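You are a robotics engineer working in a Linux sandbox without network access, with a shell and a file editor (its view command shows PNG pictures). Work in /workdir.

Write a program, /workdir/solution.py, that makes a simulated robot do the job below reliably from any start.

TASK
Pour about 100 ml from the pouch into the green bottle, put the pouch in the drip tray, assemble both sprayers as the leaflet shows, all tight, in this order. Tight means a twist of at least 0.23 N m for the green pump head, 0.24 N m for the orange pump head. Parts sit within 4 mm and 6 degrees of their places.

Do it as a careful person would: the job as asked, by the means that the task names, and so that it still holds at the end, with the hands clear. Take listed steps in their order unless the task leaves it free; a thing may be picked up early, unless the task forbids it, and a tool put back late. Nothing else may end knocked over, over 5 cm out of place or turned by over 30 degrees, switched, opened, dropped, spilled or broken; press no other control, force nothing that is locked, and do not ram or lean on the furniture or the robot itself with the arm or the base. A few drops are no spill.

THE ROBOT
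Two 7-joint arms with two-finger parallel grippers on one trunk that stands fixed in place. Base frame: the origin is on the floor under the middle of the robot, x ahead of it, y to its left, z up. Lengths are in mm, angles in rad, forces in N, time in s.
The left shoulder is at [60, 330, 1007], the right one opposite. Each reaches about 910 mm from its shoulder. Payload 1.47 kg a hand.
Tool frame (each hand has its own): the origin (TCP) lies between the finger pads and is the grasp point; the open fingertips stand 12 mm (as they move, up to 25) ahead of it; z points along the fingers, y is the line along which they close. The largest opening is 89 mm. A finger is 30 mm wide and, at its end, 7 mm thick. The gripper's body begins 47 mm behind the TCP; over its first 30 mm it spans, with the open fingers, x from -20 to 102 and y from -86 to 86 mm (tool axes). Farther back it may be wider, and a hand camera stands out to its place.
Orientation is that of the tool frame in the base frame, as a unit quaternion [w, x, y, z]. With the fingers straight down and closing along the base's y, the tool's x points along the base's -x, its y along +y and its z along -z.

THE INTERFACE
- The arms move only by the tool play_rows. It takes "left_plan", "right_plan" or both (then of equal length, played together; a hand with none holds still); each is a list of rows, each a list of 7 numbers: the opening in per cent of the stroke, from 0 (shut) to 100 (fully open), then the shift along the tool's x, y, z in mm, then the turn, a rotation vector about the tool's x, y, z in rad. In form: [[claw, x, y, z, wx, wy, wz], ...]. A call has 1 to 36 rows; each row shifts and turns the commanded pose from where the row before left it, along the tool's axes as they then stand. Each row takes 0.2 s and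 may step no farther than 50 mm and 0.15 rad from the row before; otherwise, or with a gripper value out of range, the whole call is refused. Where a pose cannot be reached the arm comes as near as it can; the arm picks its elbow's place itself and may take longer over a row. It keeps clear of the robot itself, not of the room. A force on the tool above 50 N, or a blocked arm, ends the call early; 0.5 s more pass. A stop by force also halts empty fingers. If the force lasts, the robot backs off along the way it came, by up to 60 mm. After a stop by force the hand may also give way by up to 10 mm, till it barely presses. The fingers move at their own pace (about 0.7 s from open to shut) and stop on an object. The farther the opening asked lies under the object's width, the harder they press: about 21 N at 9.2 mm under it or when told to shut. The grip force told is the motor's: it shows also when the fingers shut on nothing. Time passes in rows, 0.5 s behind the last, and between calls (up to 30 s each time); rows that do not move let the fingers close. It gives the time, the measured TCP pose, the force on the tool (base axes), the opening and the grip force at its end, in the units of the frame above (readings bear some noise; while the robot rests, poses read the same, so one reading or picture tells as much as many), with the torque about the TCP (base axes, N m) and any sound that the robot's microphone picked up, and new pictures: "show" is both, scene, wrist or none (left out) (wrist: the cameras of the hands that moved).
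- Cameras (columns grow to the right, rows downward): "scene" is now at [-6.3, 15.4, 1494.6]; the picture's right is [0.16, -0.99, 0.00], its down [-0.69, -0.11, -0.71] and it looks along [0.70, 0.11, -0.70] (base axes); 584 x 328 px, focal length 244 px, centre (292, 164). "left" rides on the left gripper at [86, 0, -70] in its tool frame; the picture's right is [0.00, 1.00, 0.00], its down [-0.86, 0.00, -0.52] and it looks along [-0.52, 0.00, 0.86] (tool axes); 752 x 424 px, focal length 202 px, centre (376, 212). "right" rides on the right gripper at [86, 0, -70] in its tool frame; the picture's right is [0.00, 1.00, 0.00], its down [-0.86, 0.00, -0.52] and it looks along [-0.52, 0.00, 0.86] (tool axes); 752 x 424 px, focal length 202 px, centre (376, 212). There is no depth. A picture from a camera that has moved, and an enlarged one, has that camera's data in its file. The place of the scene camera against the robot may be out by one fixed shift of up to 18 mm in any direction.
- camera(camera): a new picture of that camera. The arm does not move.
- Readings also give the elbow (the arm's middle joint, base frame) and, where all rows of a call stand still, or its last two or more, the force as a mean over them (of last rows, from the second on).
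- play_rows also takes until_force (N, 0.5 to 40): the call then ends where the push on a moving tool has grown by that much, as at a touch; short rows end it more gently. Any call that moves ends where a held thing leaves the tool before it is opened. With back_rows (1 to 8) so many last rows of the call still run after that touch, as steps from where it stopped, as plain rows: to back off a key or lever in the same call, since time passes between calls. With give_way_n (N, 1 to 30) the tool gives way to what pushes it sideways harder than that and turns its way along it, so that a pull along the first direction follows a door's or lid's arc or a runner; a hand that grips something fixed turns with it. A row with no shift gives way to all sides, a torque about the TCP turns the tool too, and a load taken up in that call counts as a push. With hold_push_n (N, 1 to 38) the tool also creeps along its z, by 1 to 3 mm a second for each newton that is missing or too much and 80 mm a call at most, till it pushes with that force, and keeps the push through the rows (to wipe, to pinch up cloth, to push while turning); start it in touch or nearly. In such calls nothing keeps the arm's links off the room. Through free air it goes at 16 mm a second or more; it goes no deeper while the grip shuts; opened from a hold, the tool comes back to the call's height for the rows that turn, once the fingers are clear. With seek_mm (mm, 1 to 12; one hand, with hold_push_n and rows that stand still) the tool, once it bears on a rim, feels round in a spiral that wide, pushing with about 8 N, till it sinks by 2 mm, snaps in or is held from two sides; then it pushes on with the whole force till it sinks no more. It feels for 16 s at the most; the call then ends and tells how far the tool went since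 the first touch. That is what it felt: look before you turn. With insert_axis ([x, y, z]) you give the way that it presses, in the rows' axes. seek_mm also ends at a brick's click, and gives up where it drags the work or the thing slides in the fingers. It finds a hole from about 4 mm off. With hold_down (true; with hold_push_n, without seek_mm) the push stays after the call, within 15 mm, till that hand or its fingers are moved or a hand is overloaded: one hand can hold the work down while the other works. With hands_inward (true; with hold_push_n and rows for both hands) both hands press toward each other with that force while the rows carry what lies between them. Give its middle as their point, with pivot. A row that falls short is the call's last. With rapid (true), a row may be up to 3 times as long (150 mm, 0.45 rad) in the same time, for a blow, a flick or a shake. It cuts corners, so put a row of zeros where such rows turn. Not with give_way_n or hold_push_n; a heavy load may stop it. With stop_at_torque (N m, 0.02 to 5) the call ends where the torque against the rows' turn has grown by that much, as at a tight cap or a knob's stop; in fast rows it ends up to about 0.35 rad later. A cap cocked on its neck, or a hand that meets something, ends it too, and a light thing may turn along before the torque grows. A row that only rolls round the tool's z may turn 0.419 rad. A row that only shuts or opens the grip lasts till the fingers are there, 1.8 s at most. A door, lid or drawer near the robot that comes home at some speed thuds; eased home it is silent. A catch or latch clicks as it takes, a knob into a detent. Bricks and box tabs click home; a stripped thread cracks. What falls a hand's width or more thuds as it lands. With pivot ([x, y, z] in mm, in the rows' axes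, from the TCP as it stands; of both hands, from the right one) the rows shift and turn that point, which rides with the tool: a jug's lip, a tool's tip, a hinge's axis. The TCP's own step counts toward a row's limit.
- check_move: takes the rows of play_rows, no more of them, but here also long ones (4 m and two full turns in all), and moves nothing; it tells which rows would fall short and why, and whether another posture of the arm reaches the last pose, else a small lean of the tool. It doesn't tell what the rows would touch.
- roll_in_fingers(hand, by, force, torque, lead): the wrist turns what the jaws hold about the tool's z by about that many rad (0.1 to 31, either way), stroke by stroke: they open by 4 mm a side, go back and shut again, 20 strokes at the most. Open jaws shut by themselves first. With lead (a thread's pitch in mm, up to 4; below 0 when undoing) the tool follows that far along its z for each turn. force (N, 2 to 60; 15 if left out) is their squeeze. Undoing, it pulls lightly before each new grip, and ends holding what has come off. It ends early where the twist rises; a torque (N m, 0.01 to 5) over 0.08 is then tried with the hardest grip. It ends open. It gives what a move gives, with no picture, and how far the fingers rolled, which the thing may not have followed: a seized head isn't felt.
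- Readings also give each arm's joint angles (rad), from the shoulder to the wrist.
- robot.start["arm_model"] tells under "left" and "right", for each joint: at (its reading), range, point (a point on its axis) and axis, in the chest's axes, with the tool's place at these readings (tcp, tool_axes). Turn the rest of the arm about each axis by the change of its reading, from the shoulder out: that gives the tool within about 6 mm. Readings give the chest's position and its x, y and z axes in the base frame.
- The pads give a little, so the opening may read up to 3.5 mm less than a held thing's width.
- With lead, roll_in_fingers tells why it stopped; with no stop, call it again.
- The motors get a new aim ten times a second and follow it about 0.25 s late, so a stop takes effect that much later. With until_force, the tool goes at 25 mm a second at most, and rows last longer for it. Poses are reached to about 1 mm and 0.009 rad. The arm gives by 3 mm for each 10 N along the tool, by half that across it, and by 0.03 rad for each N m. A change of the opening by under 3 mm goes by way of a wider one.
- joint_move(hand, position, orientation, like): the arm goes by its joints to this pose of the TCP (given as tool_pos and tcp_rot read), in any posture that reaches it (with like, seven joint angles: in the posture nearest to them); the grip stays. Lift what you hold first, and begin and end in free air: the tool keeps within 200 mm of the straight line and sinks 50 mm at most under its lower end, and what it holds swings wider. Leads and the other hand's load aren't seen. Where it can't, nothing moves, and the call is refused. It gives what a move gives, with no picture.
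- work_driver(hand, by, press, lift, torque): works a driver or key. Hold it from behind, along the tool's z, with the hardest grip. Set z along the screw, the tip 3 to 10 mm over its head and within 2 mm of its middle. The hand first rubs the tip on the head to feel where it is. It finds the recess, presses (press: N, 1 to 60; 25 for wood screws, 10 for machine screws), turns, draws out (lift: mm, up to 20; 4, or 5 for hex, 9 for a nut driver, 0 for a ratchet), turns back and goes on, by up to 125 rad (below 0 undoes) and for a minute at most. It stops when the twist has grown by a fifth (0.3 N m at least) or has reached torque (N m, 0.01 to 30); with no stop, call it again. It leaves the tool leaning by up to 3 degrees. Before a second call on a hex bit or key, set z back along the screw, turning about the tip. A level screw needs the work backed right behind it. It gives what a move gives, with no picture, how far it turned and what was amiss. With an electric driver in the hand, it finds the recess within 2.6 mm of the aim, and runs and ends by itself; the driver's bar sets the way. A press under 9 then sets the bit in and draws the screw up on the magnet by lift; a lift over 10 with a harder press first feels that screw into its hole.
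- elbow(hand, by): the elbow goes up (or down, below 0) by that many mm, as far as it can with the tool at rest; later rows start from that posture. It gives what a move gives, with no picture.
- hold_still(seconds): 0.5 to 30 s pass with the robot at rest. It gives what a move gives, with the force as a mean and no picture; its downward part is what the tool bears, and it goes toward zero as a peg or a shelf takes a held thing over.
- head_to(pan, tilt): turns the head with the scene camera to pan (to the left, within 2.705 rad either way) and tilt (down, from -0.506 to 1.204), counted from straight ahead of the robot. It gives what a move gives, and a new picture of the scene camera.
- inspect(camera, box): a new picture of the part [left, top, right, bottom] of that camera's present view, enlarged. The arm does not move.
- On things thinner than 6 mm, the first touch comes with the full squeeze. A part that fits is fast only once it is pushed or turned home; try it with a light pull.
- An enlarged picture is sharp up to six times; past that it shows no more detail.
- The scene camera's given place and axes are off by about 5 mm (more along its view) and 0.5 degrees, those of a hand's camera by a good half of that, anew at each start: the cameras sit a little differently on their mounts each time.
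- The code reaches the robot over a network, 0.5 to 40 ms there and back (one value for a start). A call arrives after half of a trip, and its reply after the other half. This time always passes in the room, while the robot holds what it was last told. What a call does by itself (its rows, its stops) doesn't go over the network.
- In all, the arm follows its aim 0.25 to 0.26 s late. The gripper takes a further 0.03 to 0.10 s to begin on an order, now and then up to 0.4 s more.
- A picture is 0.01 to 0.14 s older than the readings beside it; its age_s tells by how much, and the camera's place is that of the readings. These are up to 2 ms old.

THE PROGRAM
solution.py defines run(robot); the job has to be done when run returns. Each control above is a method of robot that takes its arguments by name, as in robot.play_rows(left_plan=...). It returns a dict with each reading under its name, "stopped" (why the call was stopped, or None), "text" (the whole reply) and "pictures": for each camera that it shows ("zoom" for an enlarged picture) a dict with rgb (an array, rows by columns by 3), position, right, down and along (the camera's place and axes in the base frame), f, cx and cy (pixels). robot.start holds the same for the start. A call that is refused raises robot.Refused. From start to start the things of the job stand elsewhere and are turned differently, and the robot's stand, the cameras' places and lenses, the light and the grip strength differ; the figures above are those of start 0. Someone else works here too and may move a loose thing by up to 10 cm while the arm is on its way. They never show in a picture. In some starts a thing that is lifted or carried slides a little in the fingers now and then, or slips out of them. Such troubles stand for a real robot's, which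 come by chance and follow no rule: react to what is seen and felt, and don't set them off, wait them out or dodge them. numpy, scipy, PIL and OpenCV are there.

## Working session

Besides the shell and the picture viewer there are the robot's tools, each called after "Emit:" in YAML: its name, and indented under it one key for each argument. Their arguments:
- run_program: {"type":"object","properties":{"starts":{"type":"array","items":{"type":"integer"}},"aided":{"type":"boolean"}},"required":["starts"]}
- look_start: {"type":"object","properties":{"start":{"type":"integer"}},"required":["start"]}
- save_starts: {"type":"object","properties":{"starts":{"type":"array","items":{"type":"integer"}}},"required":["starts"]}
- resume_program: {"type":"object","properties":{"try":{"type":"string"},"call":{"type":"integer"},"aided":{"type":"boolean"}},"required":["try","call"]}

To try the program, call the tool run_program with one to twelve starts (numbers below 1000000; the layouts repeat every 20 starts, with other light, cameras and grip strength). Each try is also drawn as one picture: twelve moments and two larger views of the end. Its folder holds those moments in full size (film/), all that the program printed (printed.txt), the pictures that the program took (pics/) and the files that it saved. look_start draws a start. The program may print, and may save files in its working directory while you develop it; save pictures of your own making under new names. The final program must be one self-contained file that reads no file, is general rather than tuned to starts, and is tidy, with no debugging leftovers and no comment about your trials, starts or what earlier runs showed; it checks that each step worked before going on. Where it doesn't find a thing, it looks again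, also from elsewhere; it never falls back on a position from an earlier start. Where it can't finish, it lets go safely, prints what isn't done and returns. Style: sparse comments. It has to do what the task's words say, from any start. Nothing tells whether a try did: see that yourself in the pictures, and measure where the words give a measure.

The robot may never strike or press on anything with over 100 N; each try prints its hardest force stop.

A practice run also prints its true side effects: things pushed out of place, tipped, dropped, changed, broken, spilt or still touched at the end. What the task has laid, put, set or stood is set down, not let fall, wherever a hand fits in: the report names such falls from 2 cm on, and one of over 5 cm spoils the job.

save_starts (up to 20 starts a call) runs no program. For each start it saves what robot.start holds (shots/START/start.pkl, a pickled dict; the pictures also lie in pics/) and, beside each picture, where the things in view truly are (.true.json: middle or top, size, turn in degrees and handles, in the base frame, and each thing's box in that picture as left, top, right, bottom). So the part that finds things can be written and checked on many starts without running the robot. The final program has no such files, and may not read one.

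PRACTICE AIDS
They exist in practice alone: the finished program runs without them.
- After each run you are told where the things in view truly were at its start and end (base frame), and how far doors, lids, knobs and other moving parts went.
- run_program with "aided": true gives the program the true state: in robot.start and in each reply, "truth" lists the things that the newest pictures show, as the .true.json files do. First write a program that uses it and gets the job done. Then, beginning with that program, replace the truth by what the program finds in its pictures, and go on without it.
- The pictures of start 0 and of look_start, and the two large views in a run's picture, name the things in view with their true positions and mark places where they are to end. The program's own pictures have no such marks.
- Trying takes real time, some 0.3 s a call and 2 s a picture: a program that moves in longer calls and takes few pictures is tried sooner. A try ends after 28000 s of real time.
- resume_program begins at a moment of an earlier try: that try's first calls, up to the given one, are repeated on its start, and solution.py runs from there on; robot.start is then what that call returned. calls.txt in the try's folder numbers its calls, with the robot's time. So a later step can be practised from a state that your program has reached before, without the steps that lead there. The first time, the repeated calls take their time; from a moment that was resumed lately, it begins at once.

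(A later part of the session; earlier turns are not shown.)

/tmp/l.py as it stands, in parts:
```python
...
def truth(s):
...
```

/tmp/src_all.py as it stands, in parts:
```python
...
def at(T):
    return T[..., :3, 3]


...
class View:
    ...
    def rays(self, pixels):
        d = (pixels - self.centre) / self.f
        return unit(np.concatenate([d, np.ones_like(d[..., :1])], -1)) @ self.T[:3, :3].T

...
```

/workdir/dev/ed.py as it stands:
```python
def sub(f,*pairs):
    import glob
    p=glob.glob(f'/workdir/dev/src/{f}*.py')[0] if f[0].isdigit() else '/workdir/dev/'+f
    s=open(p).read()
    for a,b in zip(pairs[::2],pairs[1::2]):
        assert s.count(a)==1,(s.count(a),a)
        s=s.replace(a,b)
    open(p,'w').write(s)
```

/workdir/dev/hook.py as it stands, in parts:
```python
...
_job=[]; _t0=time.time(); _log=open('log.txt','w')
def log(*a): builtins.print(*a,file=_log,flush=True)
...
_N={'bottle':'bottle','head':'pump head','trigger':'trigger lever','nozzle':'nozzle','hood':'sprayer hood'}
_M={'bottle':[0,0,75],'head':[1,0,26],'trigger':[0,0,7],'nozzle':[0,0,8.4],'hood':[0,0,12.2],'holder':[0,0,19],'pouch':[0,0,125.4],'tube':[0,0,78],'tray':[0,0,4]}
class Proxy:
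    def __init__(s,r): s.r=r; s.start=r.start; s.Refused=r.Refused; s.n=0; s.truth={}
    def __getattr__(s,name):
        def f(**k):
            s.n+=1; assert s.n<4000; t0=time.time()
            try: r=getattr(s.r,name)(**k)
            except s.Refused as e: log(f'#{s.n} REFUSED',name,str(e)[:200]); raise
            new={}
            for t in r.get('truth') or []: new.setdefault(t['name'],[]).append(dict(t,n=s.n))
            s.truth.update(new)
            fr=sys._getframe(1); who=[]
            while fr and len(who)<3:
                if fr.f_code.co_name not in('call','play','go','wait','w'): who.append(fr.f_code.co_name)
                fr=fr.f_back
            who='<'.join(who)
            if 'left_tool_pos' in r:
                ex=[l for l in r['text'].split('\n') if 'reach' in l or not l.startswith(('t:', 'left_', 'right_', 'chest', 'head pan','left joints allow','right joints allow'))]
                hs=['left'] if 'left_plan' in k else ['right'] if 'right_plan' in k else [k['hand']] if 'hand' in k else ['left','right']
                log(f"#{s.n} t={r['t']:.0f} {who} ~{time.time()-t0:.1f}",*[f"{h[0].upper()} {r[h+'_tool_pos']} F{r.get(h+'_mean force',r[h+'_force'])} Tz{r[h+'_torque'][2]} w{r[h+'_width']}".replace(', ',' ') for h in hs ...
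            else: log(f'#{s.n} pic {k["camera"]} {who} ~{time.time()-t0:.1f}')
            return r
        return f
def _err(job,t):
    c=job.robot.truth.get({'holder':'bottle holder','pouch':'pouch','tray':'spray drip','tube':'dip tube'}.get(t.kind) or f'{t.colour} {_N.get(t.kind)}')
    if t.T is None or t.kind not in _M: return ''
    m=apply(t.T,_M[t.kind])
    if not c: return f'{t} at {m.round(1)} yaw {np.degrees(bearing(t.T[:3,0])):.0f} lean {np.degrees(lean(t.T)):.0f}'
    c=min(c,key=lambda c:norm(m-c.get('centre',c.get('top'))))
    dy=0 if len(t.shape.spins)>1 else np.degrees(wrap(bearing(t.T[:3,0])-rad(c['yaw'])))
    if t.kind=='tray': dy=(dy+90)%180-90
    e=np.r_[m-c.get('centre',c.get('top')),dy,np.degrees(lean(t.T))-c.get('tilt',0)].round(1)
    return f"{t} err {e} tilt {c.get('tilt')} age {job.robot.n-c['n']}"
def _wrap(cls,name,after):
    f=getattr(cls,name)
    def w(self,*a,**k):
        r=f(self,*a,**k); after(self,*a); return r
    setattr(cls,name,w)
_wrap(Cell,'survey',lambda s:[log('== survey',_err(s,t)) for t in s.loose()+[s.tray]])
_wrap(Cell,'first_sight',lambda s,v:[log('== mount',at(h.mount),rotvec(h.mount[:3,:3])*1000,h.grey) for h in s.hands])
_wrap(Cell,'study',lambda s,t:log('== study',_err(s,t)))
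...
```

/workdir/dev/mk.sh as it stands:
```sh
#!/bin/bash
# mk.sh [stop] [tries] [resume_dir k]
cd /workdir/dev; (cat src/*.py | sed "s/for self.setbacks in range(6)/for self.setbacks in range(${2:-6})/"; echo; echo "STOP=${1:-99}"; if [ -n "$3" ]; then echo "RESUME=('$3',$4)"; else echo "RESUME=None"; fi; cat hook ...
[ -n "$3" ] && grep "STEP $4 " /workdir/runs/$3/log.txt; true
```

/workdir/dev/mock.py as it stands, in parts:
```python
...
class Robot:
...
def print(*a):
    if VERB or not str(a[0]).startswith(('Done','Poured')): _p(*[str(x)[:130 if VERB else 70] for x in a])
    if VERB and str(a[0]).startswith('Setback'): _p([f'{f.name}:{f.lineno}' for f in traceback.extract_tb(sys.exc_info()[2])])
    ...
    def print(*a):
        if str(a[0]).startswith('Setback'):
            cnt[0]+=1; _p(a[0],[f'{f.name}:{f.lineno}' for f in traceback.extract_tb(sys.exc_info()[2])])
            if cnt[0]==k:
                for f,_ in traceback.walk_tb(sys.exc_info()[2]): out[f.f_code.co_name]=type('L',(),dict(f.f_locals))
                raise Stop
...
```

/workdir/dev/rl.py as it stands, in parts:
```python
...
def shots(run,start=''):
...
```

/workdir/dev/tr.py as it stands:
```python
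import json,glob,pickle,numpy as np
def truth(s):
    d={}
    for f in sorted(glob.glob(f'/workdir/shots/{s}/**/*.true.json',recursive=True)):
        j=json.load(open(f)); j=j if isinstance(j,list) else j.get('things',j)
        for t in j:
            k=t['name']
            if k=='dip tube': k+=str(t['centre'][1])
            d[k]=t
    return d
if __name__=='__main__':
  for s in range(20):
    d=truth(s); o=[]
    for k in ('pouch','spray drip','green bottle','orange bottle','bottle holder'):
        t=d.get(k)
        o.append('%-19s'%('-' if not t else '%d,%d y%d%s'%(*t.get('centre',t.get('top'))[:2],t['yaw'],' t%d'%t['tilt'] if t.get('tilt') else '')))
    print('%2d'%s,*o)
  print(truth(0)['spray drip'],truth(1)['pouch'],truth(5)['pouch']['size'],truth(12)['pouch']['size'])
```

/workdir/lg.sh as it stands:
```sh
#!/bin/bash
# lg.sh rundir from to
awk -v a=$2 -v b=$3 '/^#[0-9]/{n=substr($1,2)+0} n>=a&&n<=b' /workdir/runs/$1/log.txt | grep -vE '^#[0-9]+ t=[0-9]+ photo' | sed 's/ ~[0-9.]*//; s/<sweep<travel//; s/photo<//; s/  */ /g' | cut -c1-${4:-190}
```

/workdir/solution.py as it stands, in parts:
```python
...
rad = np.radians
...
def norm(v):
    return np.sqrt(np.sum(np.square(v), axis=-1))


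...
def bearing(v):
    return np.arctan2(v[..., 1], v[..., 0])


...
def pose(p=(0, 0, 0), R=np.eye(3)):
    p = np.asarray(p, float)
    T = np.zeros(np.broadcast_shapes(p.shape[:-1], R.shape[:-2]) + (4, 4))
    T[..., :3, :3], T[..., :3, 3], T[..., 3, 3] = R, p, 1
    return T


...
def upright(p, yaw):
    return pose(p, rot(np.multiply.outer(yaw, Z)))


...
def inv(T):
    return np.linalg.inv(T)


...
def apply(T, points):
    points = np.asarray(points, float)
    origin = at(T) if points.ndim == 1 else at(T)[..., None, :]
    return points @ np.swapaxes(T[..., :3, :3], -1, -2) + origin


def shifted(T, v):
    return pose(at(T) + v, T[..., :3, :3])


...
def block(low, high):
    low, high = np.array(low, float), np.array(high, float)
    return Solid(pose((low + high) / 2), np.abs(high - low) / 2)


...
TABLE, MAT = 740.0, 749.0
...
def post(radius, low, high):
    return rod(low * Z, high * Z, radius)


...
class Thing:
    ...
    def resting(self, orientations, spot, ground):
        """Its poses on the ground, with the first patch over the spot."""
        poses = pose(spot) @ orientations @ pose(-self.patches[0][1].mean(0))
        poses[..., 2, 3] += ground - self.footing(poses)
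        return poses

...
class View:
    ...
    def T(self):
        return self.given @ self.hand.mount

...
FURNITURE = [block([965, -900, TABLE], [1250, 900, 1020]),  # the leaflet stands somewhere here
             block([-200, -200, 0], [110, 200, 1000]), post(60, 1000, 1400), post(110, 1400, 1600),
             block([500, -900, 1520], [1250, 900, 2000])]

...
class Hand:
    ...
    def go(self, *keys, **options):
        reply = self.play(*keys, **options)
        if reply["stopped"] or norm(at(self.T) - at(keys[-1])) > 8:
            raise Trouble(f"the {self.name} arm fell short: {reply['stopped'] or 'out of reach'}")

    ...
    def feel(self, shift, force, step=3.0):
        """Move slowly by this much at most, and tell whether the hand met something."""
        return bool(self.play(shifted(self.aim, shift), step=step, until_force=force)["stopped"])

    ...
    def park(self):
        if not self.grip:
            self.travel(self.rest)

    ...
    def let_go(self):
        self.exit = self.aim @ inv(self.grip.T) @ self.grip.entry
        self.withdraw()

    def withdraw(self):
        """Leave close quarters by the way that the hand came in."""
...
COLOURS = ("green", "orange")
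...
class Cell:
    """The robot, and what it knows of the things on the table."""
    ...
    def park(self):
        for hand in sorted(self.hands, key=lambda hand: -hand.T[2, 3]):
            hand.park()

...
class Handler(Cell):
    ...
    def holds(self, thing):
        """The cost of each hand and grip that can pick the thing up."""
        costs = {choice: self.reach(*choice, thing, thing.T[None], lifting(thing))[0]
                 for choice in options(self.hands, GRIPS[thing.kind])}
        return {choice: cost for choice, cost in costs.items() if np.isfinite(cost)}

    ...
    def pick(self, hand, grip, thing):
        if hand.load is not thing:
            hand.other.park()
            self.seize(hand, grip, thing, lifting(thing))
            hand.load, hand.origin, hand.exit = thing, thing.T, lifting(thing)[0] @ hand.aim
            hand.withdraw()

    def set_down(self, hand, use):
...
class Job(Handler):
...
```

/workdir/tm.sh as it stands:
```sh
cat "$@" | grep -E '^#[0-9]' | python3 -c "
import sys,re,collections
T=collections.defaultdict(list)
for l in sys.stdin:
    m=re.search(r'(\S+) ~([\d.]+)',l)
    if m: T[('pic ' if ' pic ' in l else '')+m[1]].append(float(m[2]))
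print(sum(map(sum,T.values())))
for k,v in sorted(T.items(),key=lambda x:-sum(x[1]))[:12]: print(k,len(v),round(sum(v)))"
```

View /tmp/s.png

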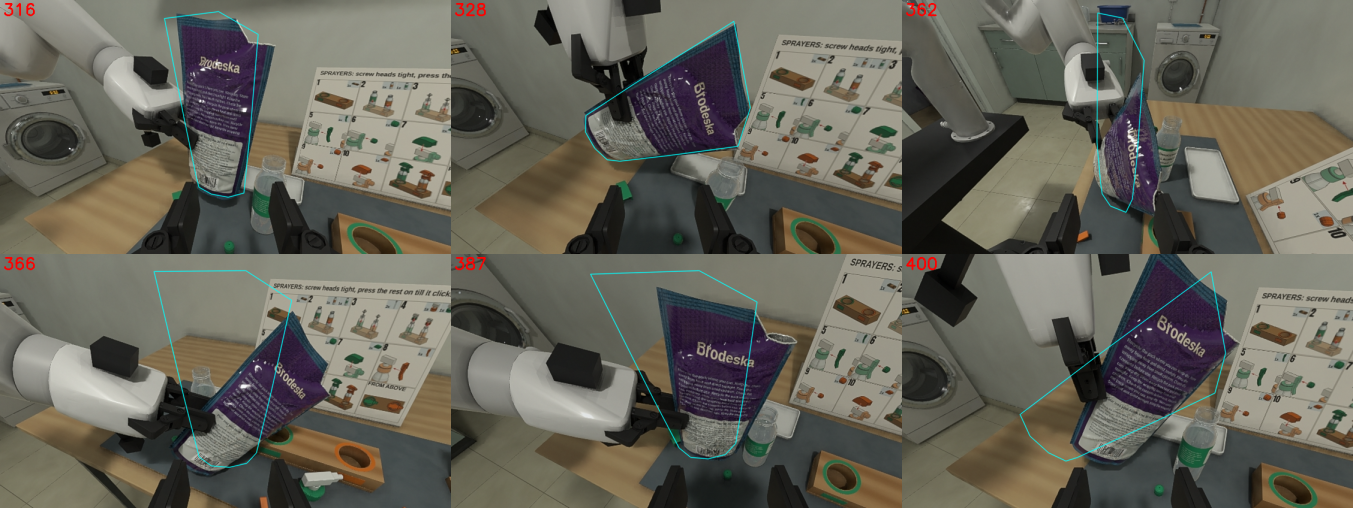

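```bash
cd /workdir; ./lg.sh 047_start15 325 333 330; echo; ./lg.sh 047_start11 478 482 330; echo; ./lg.sh 047_start16 108 112 330; echo; ./lg.sh 047_start0 385 402 200;  ./lg.sh 047_start7 100 110 200; sh tm.sh runs/047_start3/log.txt
```

```text
#325 t=462 jump L [596.3 335.0 830.2] F[-0.1 -0.2 0.5] Tz-0.02 w85.7 
#327 pic left closeups<study
#328 t=468 jump L [444.4 230.9 981.5] F[-0.5 0.0 0.0] Tz-0.04 w85.7 
#329 REFUSED joint_move it found no way there; nothing moved
#330 t=472 sweep<travel<begin L [415.9 223.1 774.5] F[0.2 0.5 -0.2] Tz0.0 w85.7 left hand out of reach, approached as far as the arm can: row 19 (row 19: the arm would meet the robot's body; short by 7.0 mm and 0.07 rad)
## Setback: the left arm fell short: out of reach. cpu 39 wall 1079
## ['attempt:1994', 'site_holder:1783', 'put_aside:1596', 'bring:1592', 'take:1576', 'study:1263', 'closeups:1253', 'begin:969', 'travel:1055', 'sweep:930', 'go:882']
#331 t=473 jump R [433.9 -534.4 1159.2] F[-0.5 -0.7 0.0] Tz-0.01 w31.9 
#332 t=475 jump L [427.9 298.2 928.9] F[0.0 -0.7 0.4] Tz0.0 w85.7 
#333 t=477 jump L [433.6 534.8 1159.1] F[0.0 0.4 -0.2] Tz0.01 w85.7 

#478 pic right closeups<study
#479 t=690 jump R [432.4 -258.9 899.2] F[-0.5 0.4 0.0] Tz0.01 w35.1 
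#480 REFUSED joint_move it found no way there; nothing moved
#481 t=696 sweep<travel<begin R [395.5 -208.4 780.8] F[0.2 0.5 0.1] Tz-0.02 w35.1 right hand out of reach, approached as far as the arm can: row 26 (row 26: the arm would meet the robot's body; short by 3.0 mm and 0.052 rad)
## Setback: the right arm fell short: out of reach. cpu 63 wall 1482
## ['attempt:1994', 'site_holder:1783', 'put_aside:1596', 'bring:1592', 'take:1576', 'study:1263', 'closeups:1253', 'begin:969', 'travel:1055', 'sweep:930', 'go:882']
#482 t=697 jump L [434.2 534.2 1158.8] F[-0.2 0.0 -0.3] Tz0.0 w32.2 

#108 pic left examine<pour
#109 t=196 jump R [443.4 -242.4 1264.7] F[-0.4 0.1 0.0] Tz0.02 w88.8 
#110 REFUSED joint_move it found no way there; nothing moved
#111 t=199 sweep<travel<begin R [435.6 113.8 1275.0] F[-0.1 0.5 0.4] Tz0.01 w88.8 right hand out of reach, approached as far as the arm can: row 11 (row 11: the arm would meet the other arm; short by 17.0 mm and 0.017 rad)
## Setback: the right arm fell short: out of reach. cpu 32 wall 338
## ['attempt:1994', 'pour:1725', 'examine:1309', 'closeups:1253', 'begin:969', 'travel:1055', 'sweep:930', 'go:882']
#112 t=200 withdraw<free_hands<attempt L [575.7 173.2 921.4] F[0.32 -0.07 -2.55] Tz0.02 w35.7 

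#386 pic left closeups<study
 rec green hood [627. 216. 749.] lean 0 q 0.73 lead 0.29
== study green hood err [ 0.7 -1.3 0.2 -0.5 0. ] tilt 0 age 0
#387 t=529 jump R [434.1 -534.2 1159.3] F[0.2 0.3 -1.1] Tz0.02 w39.7 
#388 t=530 jaws<seize<pick L [531.5 329.4 835.9] F[0.03 0.03 0.01] Tz-0.01 w76.4 
#389 t=533 jump L [578.6 260.3 856.6] F[0.4 0.0 -0.3] Tz0.03 w76.4 
#390 t=534 jump L [611.6 210.1 818.2] F[1.1 -1.3 -0.7] Tz0.03 w76.4 
#392 pic left confirm<seize
#394 pic left confirm<seize
 fit green hood 1 q [0.61] moved [0. 0.8 0.1] [ 0.2 0.1 -0.1]
 fit green hood 4 q [0.69] moved [0. 0.5 0. ] [ 0. 0. -0.5]
== confirm green hood err [ 0.7 -0.8 0.2 -1. 0. ] tilt 0 age 0
#395 t=537 jump R [434.1 -534.2 1159.3] F[-1.0 -0.3 -0.2] Tz0.0 w39.7 
#396 t=538 settle<clasp<seize L [611.1 210.9 818.5] F[-0.5 -0.7 0.6] Tz0.02 w76.4 
#397 t=538 settle<clasp<seize L [611.4 209.7 818.4] F[0.4 0.2 -0.9] Tz0.02 w76.4 
#398 t=539 settle<clasp<seize L [612.3 210.8 818.4] F[-0.3 0.3 0.4] Tz0.02 w76.4 
#399 t=542 feel<clasp<seize L [629.9 218.0 777.5] F[0.8 0.3 1.2] Tz-0.01 w76.4 
#400 t=543 jaws<clasp<seize L [629.8 217.9 777.8] F[-0.02 -0.02 0.15] Tz0.04 w0.0 
## Setback: the fingers missed the green hood. cpu 40 wall 1136
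## ['attempt:1994', 'site_holder:1789', 'gather:1606', 'put_aside:1596', 'bring:1592', 'take:1581', 'pick:1503', 'seize:1489', 'clasp:1070']
#401 t=544 jaws<withdraw<free_hands L [629.8 218.0 777.9] F[0.09 0.14 0.35] Tz0.0 w76.1 
#402 t=545 withdraw<free_hands<attempt L [610.9 210.1 818.5] F[0.2 -0.1 -0.6] Tz-0.01 w76.1 
#100 t=167 settle<clasp<seize L [770.8 -42.1 809.5] F[0.9 0.5 1.0] Tz0.01 w54.7 
#101 t=169 feel<clasp<seize L [794.4 -68.5 781.5] F[1.0 0.0 1.6] Tz-0.01 w54.7 
#102 t=171 jaws<clasp<seize L [794.5 -68.2 781.4] F[-0.08 0.09 0.12] Tz0.01 w23.1 
#103 t=172 withdraw<pick<take L [794.2 -68.4 825.9] F[-0.7 -0.1 -0.9] Tz-0.01 w23.1 
#104 t=172 jump R [434.0 -534.5 1158.8] F[0.0 -0.3 0.7] Tz0.02 w88.7 
#105 t=175 sweep<travel<begin L [641.7 -47.3 853.3] F[0.2 -0.4 0.1] Tz0.0 w23.1 
#106 t=177 jump L [551.7 -122.5 852.8] F[-0.1 -0.2 -0.8] Tz-0.08 w23.1 
#107 t=178 jump L [587.7 -253.2 826.7] F[-0.2 0.4 -0.1] Tz0.01 w23.1 
#108 t=179 settle<set_down<bring L [587.9 -253.0 826.6] F[-0.26 -0.19 0.17] Tz0.02 w23.1 
#109 t=181 feel<set_down<bring L [587.3 -253.6 812.6] F[0.3 0.7 -0.2] Tz-0.02 w0.1 stopped in row 7 (left hand): the held thing left the tool; the commanded pose is now the measured one
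## Setback: the orange hood slipped out of the fingers. cpu 34 wall 281
## ['attempt:1994', 'pour:1716', 'gather:1606', 'put_aside:1596', 'bring:1592', 'set_down:1516', 'feel:893', 'play:872', 'call:1132']
## CRASH Traceback (most recent call last):
 File "solution.py", line 1994, in attempt
 step(*arguments)
 ~~~^^^^^^^^^^^^
 File "solution.py", line 1716, in pour
 self.gather([block([-65, -40, 0], [65, 40, 255]).moved(self.tray.T)])
 ~~~~~~~~~~^^^^^^^^^^^^^^^^^^^^^^^^^^^^^^^^^^^^^^^^^^^^^^^^^^^^^^^^^^
 File "solution.py", line 1606, in gather
 self.put_aside(thing, reserved)
 ~~~~~~~~~~~~~^^^^^^^^^^^^^^^^^
 File "solution.py", line 1596, in put_aside
 self.bring(thing, self.standing(thing, self.free_spots(thing, home, reserved)))
 ~~~~~~~~~^^^^^^^^^^^^^^^^^^^^^^^^^^^^^^^^^^^^^^^^^^^^^^^^^^^^^^^^^^^^^^^^^^^^^
 File "solution.py", line 1592, in bring
 self.set_down(self.take(thing, use), use)
 ~~~~~~~~~~~~^^^^^^^^^^^^^^^^^^^^^^^^^^^^
 File "solution.py", line 1516, in set_down
 if not hand.feel(at(goal) - at(above) - 12 * Z, 2.5, step=2.5) or thing.T[2, 3] > goal[2, 3] + 12:
 ~~~~~~~~^^^^^^^^^^^^^^^^^^^^^^^^^^^^^^^^^^^^^^^^^^^^^^
 File "solution.py", line 893, in feel
 return bool(self.play(shifted(self.aim, shift), step=step, until_force=force)["stopped"])
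 ~~~~~~~~^^^^^^^^^^^^^^^^^^^^^^^^^^^^^^^^^^^^^^^^^^^^^^^^^^^^^^^^
 File "solution.py", line 872, in play
 reply = self.cell.call("play_rows", **{f"{self.name}_plan": self.rows(part)}, **options)
 File "solution.py", line 1132, in call
 raise Trouble(f"the {lost} slipped out of the fingers")
<run_path>.Trouble: the orange hood slipped out of the fingers

During handling of the above exception, another exception occurred:

Traceback (most recent call last):
 File "solution.py", line 2111, in w
 try: return _attempt(s,step,*a)
 ~~~~~~~^^^^^^^^^^^
 File "solution.py", line 1997, in attempt
 print(f"Setback: {trouble}.")
 ~~~~^^^^^^^^^^^^^^^^^^^^^^^^
 File "solution.py", line 2033, in print
 if str(a[0]).startswith('Setback'): log('## ',[f'{f.name}:{f.lineno}' for f in traceback.extract_tb(sys.exc_info()[2]) if f.name!='w']); _P(open(f'setback{_job[0].robot.n}.pk','wb')).dump((0,_job[0].
 ~~~~~~~~~~~~~~~~~~~~~~~~~~~~~~~~~~~~~~~~~~~~~~~~~^^^^^^^^^^^^^^^^^^^^^^
_pickle.PicklingError: Can't pickle <class '<run_path>.Grip'>: import of module '<run_path>' failed

1698.2
jump<sweep<travel 193 522
photo<level<trickle 34 234
jump<sweep<sweep 38 158
tip_to<trickle<pour 27 145
weigh<pour<attempt 2 70
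photo<closeups<examine 30 57
pic photo<level<trickle 34 53
pic photo<closeups<examine 30 35
feel<set_down<bring 5 33
pour<attempt<run 3 31
photo<closeups<study 30 30
pic photo<closeups<study 30 29
```

```bash
cd /workdir; for d in runs/04[0-7]_*; do [ -f $d/log.txt ] && echo "${d##*/} $(awk '/jump/{split($0,a,"~"); w+=a[2]+0; t=substr($2,3); s+=t-p} /^#[0-9]+ t=/{p=substr($2,3)} END{if(s) printf "%.2f",w/s}' $d/log.txt)"; done | tr '\n' ';'; ./py <<'E'
V=shots(47,3)
for n,px in((567,[(1165-676,186),(1290-676,172),(1345-676,378)]),(575,[(1266-676,654-381),(1345-676,650-381),(1340-676,758-381)])):
    v=V[n]; r=v.rays(np.array(px)/.9); e=at(v.T)
    for z in (740,720): print(n,z,(e+r*((z-e[2])/r[:,2])[:,None])[:,:2].ravel())
E
sed -n 1,200p dev/mock.py | cut -c1-220; cat dev/mocks.sh
```

```text
040_start21 ;040_start22 ;040_start24 ;040_start26 ;040_start28 ;040_start29 ;040_start30 ;040_start31 ;040_start33 ;040_start37 ;040_start38 ;040_start39 ;041_start30 ;042_start21 ;042_start22 ;042_start26 ;042_start33 ;042_start37 ;042_start38 ;042_start39 ;043_start21 ;044_start11 ;045_start11 0.00;046_start0 0.73;046_start10 -2.74;046_start11 0.94;046_start18 1.02;046_start3 0.71;046_start7 0.86;047_start0 1.28;047_start10 1.44;047_start11 1.21;047_start15 0.99;047_start16 1.20;047_start18 1.33;047_start3 1.23;047_start7 0.84;567 740 [ 153.86 -471.68 -211.3  -495.63  190.    119.44]
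567 720 [ 126.39 -513.77 -258.12 -538.98  164.44  108.66]
575 740 [ 194.84 -418.72   23.6  -485.48  209.26  -91.15]
575 720 [ 172.3  -467.37   -9.93 -538.42  187.65 -118.77]
import pickle,glob,time,sys,traceback,inspect as _i
sys.path.insert(0,'/workdir/dev')
from tr import truth
src=''.join(open(f).read() for f in sorted(glob.glob('/workdir/dev/src/*.py')))
open('/tmp/src_all.py','w').write(src)
exec(compile(src,'/tmp/src_all.py','exec'))
np.set_printoptions(precision=1,suppress=True,linewidth=200)
NAMES={'bottle':'bottle','head':'pump head','trigger':'trigger lever','nozzle':'nozzle','hood':'sprayer hood'}
MID={'bottle':[0,0,75],'head':[1,0,26],'trigger':[0,0,7],'nozzle':[0,0,8.4],'hood':[0,0,12.2],'holder':[0,0,19],'pouch':[0,0,125.4],'tube':[0,0,78],'tray':[0,0,4]}
VERB='-v' in sys.argv
class Robot:
    class Refused(Exception): pass
    def __init__(s,n):
        s.start=pickle.load(open(f'/workdir/shots/{n%20}/start.pkl','rb')); s.n=n; s.calls=0; s.t=0; s.pics=0
        s.link={k:Linkage(s.start['arm_model'][k],s.start['chest position']) for k in('left','right')}
        s.q={k:np.array(s.start[k+'_joint angles'])*s.link[k].signs for k in s.link}; s.w={k:88.9 for k in s.link}; s.T={k:s.link[k].tool(s.q[k]) for k in s.link}
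        s.start.update(s.reply())
    def reply(s):
        r=dict(text='',stopped=None); s.calls+=1
        for k in s.link:
            T=s.link[k].tool(s.q[k])
            r.update({k+'_tool_pos':at(T),k+'_tcp_rot':np.roll(Rotation.from_matrix(T[:3,:3]).as_quat(),1),k+'_joint angles':s.q[k]*s.link[k].signs,k+'_width':s.w[k],k+'_torque':np.zeros(3),k+'_force':np.zeros(3)})
        return r
    def hold_still(s,seconds): s.t+=seconds; return s.reply()
    def joint_move(s,hand,position,orientation,like):
        s.q[hand]=np.array(like)*s.link[hand].signs; s.T[hand]=s.link[hand].tool(s.q[hand]); s.t+=3; return s.reply()
    def play_rows(s,left_plan=None,right_plan=None,**o):
        k='left' if left_plan else 'right'; rows=np.array(left_plan or right_plan); P=[s.T[k]]
        assert norm(rows[:,1:4]).max()<=50 and norm(rows[:,4:]).max()<=.15
        for r in rows: P.append(P[-1]@pose(r[1:4],rot(r[4:])))
        J,ok=s.link[k].track(s.q[k][None],np.array(P)[None]); s.q[k]=J[0,-1]; s.T[k]=P[-1]; s.t+=.5+.2*len(rows)
        s.uns=getattr(s,'uns',0)+(not ok[0])
        if not ok[0] and (VERB or _i.stack()[4].function!='sweep'): print('   UNSOUND',k,[f.function for f in _i.stack()[3:7]],J[0,-1].round(2).tolist())
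        h=s.job.hands[k=='right']; s.w[k]=max(rows[-1,0]*.889,h.grip.width if h.grip else 0)
        return s.reply()
def survey(self):
    self.robot.job=self; self.park()
    if self.mat.T is not None: return
    self.tour(0); self.unseen=[]
    n=self.robot.n; d=truth(n%20); R=np.random.default_rng(n)
    tubes=[t for k,t in d.items() if k.startswith('dip tube')]
    if len(tubes)<2: tubes=[dict(centre=[710,y,848],yaw=-90) for y in(-244,-296)]
    for c,t in zip(COLOURS,tubes): self.parts['tube',c].T=pose(np.array(t['centre'])-78*Z)
    a,b=(at(self.parts['tube',c].T) for c in COLOURS); self.stand.T=upright([*((a+b)/2)[:2],MAT],bearing(b-a)); self.mat.T=pose([690,self.stand.T[1,3]+300,TABLE])
    t=d.get('spray drip',dict(top=[800,300],yaw=-90)); self.tray.T=upright([*t['top'][:2],MAT],rad(t['yaw']))
    todo=[]
    for th in self.things:
        if th.T is not None: continue
        t=d.get({'holder':'bottle holder','pouch':'pouch'}.get(th.kind) or th.colour+' '+NAMES[th.kind])
        if t is None or (n>=20 and th.kind not in('holder','pouch') and R.random()<.3): todo.append((th,t)); continue
        tl=t.get('tilt',0); tl=tl if tl>60 else 0; O=upright(0*Z,rad(t['yaw']))@turn(rad(tl)*X)
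        th.T=th.resting(O,np.array(t['centre']),MAT); th.T[:2,3]=(t['centre']-apply(O,MID[th.kind]))[:2]
    for th,t in todo:
        while 1:
            p=np.array([R.uniform(530,800),R.uniform(-400,400),760]) if t is None else np.r_[t['centre'][:2]+R.uniform(-70,70,2),760]
            if p[0]>490 and min(s.distance(p) for s in self.screens()+self.tray.solids())>38: break
        th.T=th.resting(upright(0*Z,R.uniform(0,7)),p,MAT)
Cell.survey=survey
def photo(self,hand,points=None,box=None): self.wait(); self.robot.pics+=1
Cell.photo=photo
def recognise(thing,*a):
    T=thing.T
    if len(thing.shape.spins)>1 and abs(T[2,2])<.7: T=pose(at(T),axes(T[:3,2],Z))
    return T,1,1
def align(thing,poses,*a,**k): return poses,[1]
def is_gone(*a): return False
def feel(self,shift,force,step=3):
    who=sys._getframe(1).f_code.co_name; cut={'clasp':0,'set_down':12,'insert':5}[who]
    self.play(shifted(self.aim,shift-unit(shift)*cut),step=step); self.cell.sounds='snap'*(who=='insert' and self.load.kind in('trigger','hood','nozzle'))
    if who=='set_down': self.cell.robot.moved.append(f'{self.load}>{at(self.load.T)[:2].round().astype(int)}')
    if VERB: print('   ',who,self.name,self.load or sys._getframe(1).f_locals['thing'],at(self.T),'tilt',np.degrees(np.arccos(-self.T[2,2])).round(),self.grip.width)
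    return cut>0
Hand.feel=feel
Job.twist_felt=lambda s,h:.6
Job.weigh=lambda s,h,t:170 if s.parts['bottle','green'].wet else 270
def blueness(v,b): blueness.n+=1; return max(0,4*(blueness.n-28))
filling=blueness
_ro=Hand.route
def route(s,g,m,sc,low):
    r=_ro(s,g,m,sc,low)
    if r and s.load and not low: s.cell.robot.moved.append(f'HIGH:{s.load.kind}')
    return r
Hand.route=route
_p=print
def print(*a):
    if VERB or not str(a[0]).startswith(('Done','Poured')): _p(*[str(x)[:130 if VERB else 70] for x in a])
    if VERB and str(a[0]).startswith('Setback'): _p([f'{f.name}:{f.lineno}' for f in traceback.extract_tb(sys.exc_info()[2])])
_tr=Job.trickle
def trickle(s,*a): s.full_weight=0; _tr(s,*a); s.full_weight=270
Job.trickle=trickle
if __name__=='__main__':
  for n in [int(a) for a in sys.argv[1:] if a.isdigit()]:
    t0=time.process_time(); r=Robot(n); r.moved=[]; blueness.n=0; run(r); _p(f'== {n}: calls {r.calls} t {r.t:.0f} pics {r.pics} uns {r.uns} cpu {time.process_time()-t0:.0f}',*r.moved,flush=True)
def upto(n,k=1):
    "run until the k-th setback; give the frames' locals"
    global print
    class Stop(BaseException): pass
    out={}; cnt=[0]
    def print(*a):
        if str(a[0]).startswith('Setback'):
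            cnt[0]+=1; _p(a[0],[f'{f.name}:{f.lineno}' for f in traceback.extract_tb(sys.exc_info()[2])])
            if cnt[0]==k:
                for f,_ in traceback.walk_tb(sys.exc_info()[2]): out[f.f_code.co_name]=type('L',(),dict(f.f_locals))
                raise Stop
    r=Robot(n); r.moved=[]; blueness.n=0
    try: run(r)
    except Stop: pass
    print=_p
    return r.job,out
#!/bin/bash
cd /workdir/dev; export OMP_NUM_THREADS=1 OPENBLAS_NUM_THREADS=1
echo "$@" | tr ' ' '\n' | timeout 570 xargs -P2 -I{} sh -c 'python3 mock.py {} > /tmp/mock{}.txt 2>&1'; for n in "$@"; do uniq -c /tmp/mock$n.txt | cut -c6-; rm -f /tmp/mock$n.txt; done
```

```bash
cd /workdir/dev; python3 - <<'E'
from ed import sub
sub('hook.py',"            s.truth.update(new)\n","            s.truth.update(new); notes=s.watch(r,new)\n",
"            else: log(f'#{s.n} pic {k[\"camera\"]} {who} ~{time.time()-t0:.1f}')\n            return r\n        return f\n",
"""            else: log(f'#{s.n} pic {k["camera"]} {who} ~{time.time()-t0:.1f}')
            for x in notes: log(x)
            return r
        return f
    def watch(s,r,new):
        out=[]
        if 'left_tool_pos' not in r: return out
        Ts={h:pose(r[h+'_tool_pos'],Rotation.from_quat(np.roll(r[h+'_tcp_rot'],-1)).as_matrix()) for h in('left','right')}
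        held={_tn(h.load):h.name for h in(_job[0].hands if _job else()) if h.load}
        for name,cs in new.items():
            if name in held: cs=[min(cs,key=lambda c:norm(at(Ts[held[name]])-c.get('centre',c.get('top'))))]
            if len(cs)>1: s.last.pop(name,0); continue
            c=cs[0]; p=np.array(c.get('centre',c.get('top')),float); h=held.get(name); q=apply(inv(Ts[h]),p) if h else p
            l=s.last.get(name)
            if l and l[0]==h and norm(l[1]-q)<2.5: continue
            if l and l[0]==h and (h or name!='dip tube'): out.append(f"!! {'slid' if h else 'moved'} {name} by {((Ts[h][:3,:3] if h else np.eye(3))@(q-l[1])).round()} tilt {l[2]}>{c.get('tilt')} yaw {c.get('yaw')}")
            s.last[name]=(h,q,c.get('tilt'))
        return out
def _tn(t): return {'holder':'bottle holder','pouch':'pouch','tray':'spray drip','tube':'dip tube'}.get(t.kind) or f'{t.colour} {_N.get(t.kind)}'
""","s.n=0; s.truth={}","s.n=0; s.truth={}; s.last={}",
"c=job.robot.truth.get({'holder':'bottle holder','pouch':'pouch','tray':'spray drip','tube':'dip tube'}.get(t.kind) or f'{t.colour} {_N.get(t.kind)}')","c=job.robot.truth.get(_tn(t))")
sub('50',"             block([-200, -200, 0], [110, 200, 1000]), post(60, 1000, 1400), post(110, 1400, 1600),\n",
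"             block([-200, -490, 0], [215, 490, TABLE]), block([-200, -390, 0], [115, 390, 870]),\n             block([-200, -200, 0], [110, 200, 1000]), post(60, 1000, 1400), post(110, 1400, 1600),\n")
E
cat > exp_slide.py <<'E'

def survey(self):
    self.park()
    for k in range(2):
        self.robot.head_to(pan=(.4,-.4)[k],tilt=.8)
    self.robot.head_to(pan=0,tilt=.8)
    d=self.robot.truth; self.unseen=[]
    tubes=d['dip tube']
    if self.stand.T is None:
        for c,t in zip(COLOURS,tubes): self.parts['tube',c].T=pose(np.array(t['centre'])-78*Z)
        a,b=(at(self.parts['tube',c].T) for c in COLOURS); self.stand.T=upright([*((a+b)/2)[:2],MAT],bearing(b-a)); self.mat.T=pose([690,self.stand.T[1,3]+300,TABLE])
    t=d['spray drip'][0]; self.tray.T=upright([*t['top'][:2],MAT],rad(t['yaw']))
    for th in self.things:
        if th.kind in('tube','stand','mat','tray') or _tn(th) not in d: continue
        t=d[_tn(th)][0]; O=upright(0*Z,rad(t['yaw'])); th.tl=t.get('tilt',0)
        th.T=th.resting(O,np.array(t['centre']),MAT); th.T[:2,3]=(t['centre']-apply(O,_M[th.kind]))[:2]
Cell.confirm=lambda *a:None
def run(robot):
    p=Proxy(robot); j=Job(p); _job[:]=[j]
    try: survey(j)
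    except Exception as e: return log('## no survey',repr(e))
    done=set()
    for th in [j.parts['tube','green']]+[j.parts[k,c] for k in('bottle','hood') for c in COLOURS]:
        if getattr(th,'tl',0)>2 or th.kind in done: continue
        try:
            H={k:v for k,v in j.holds(th).items() if k[1].fits}
            if not H: continue
            hand,grip=min(H,key=H.get); log('## pick',th); j.pick(hand,grip,th); done.add(th.kind)
            q=hand.q; T=hand.aim
            for k in range(5):
                hand.go(shifted(T,70*Z)); hand.go(shifted(T,[-80,0,170])); hand.go(shifted(T,70*Z),T)
            j.set_down.__func__; hand.feel(-(152 if th.kind=='tube' else 45)*Z,3); hand.load=None; th.T=hand.origin; hand.let_go()
        except Trouble as e:
            log('## trouble',e); hand.load=None; th.T=hand.origin if hand.origin is not None else th.T
            try: hand.withdraw()
            except Trouble: return
E
./mk.sh; cat exp_slide.py >> ../solution.py
```

```text
(no output)
```

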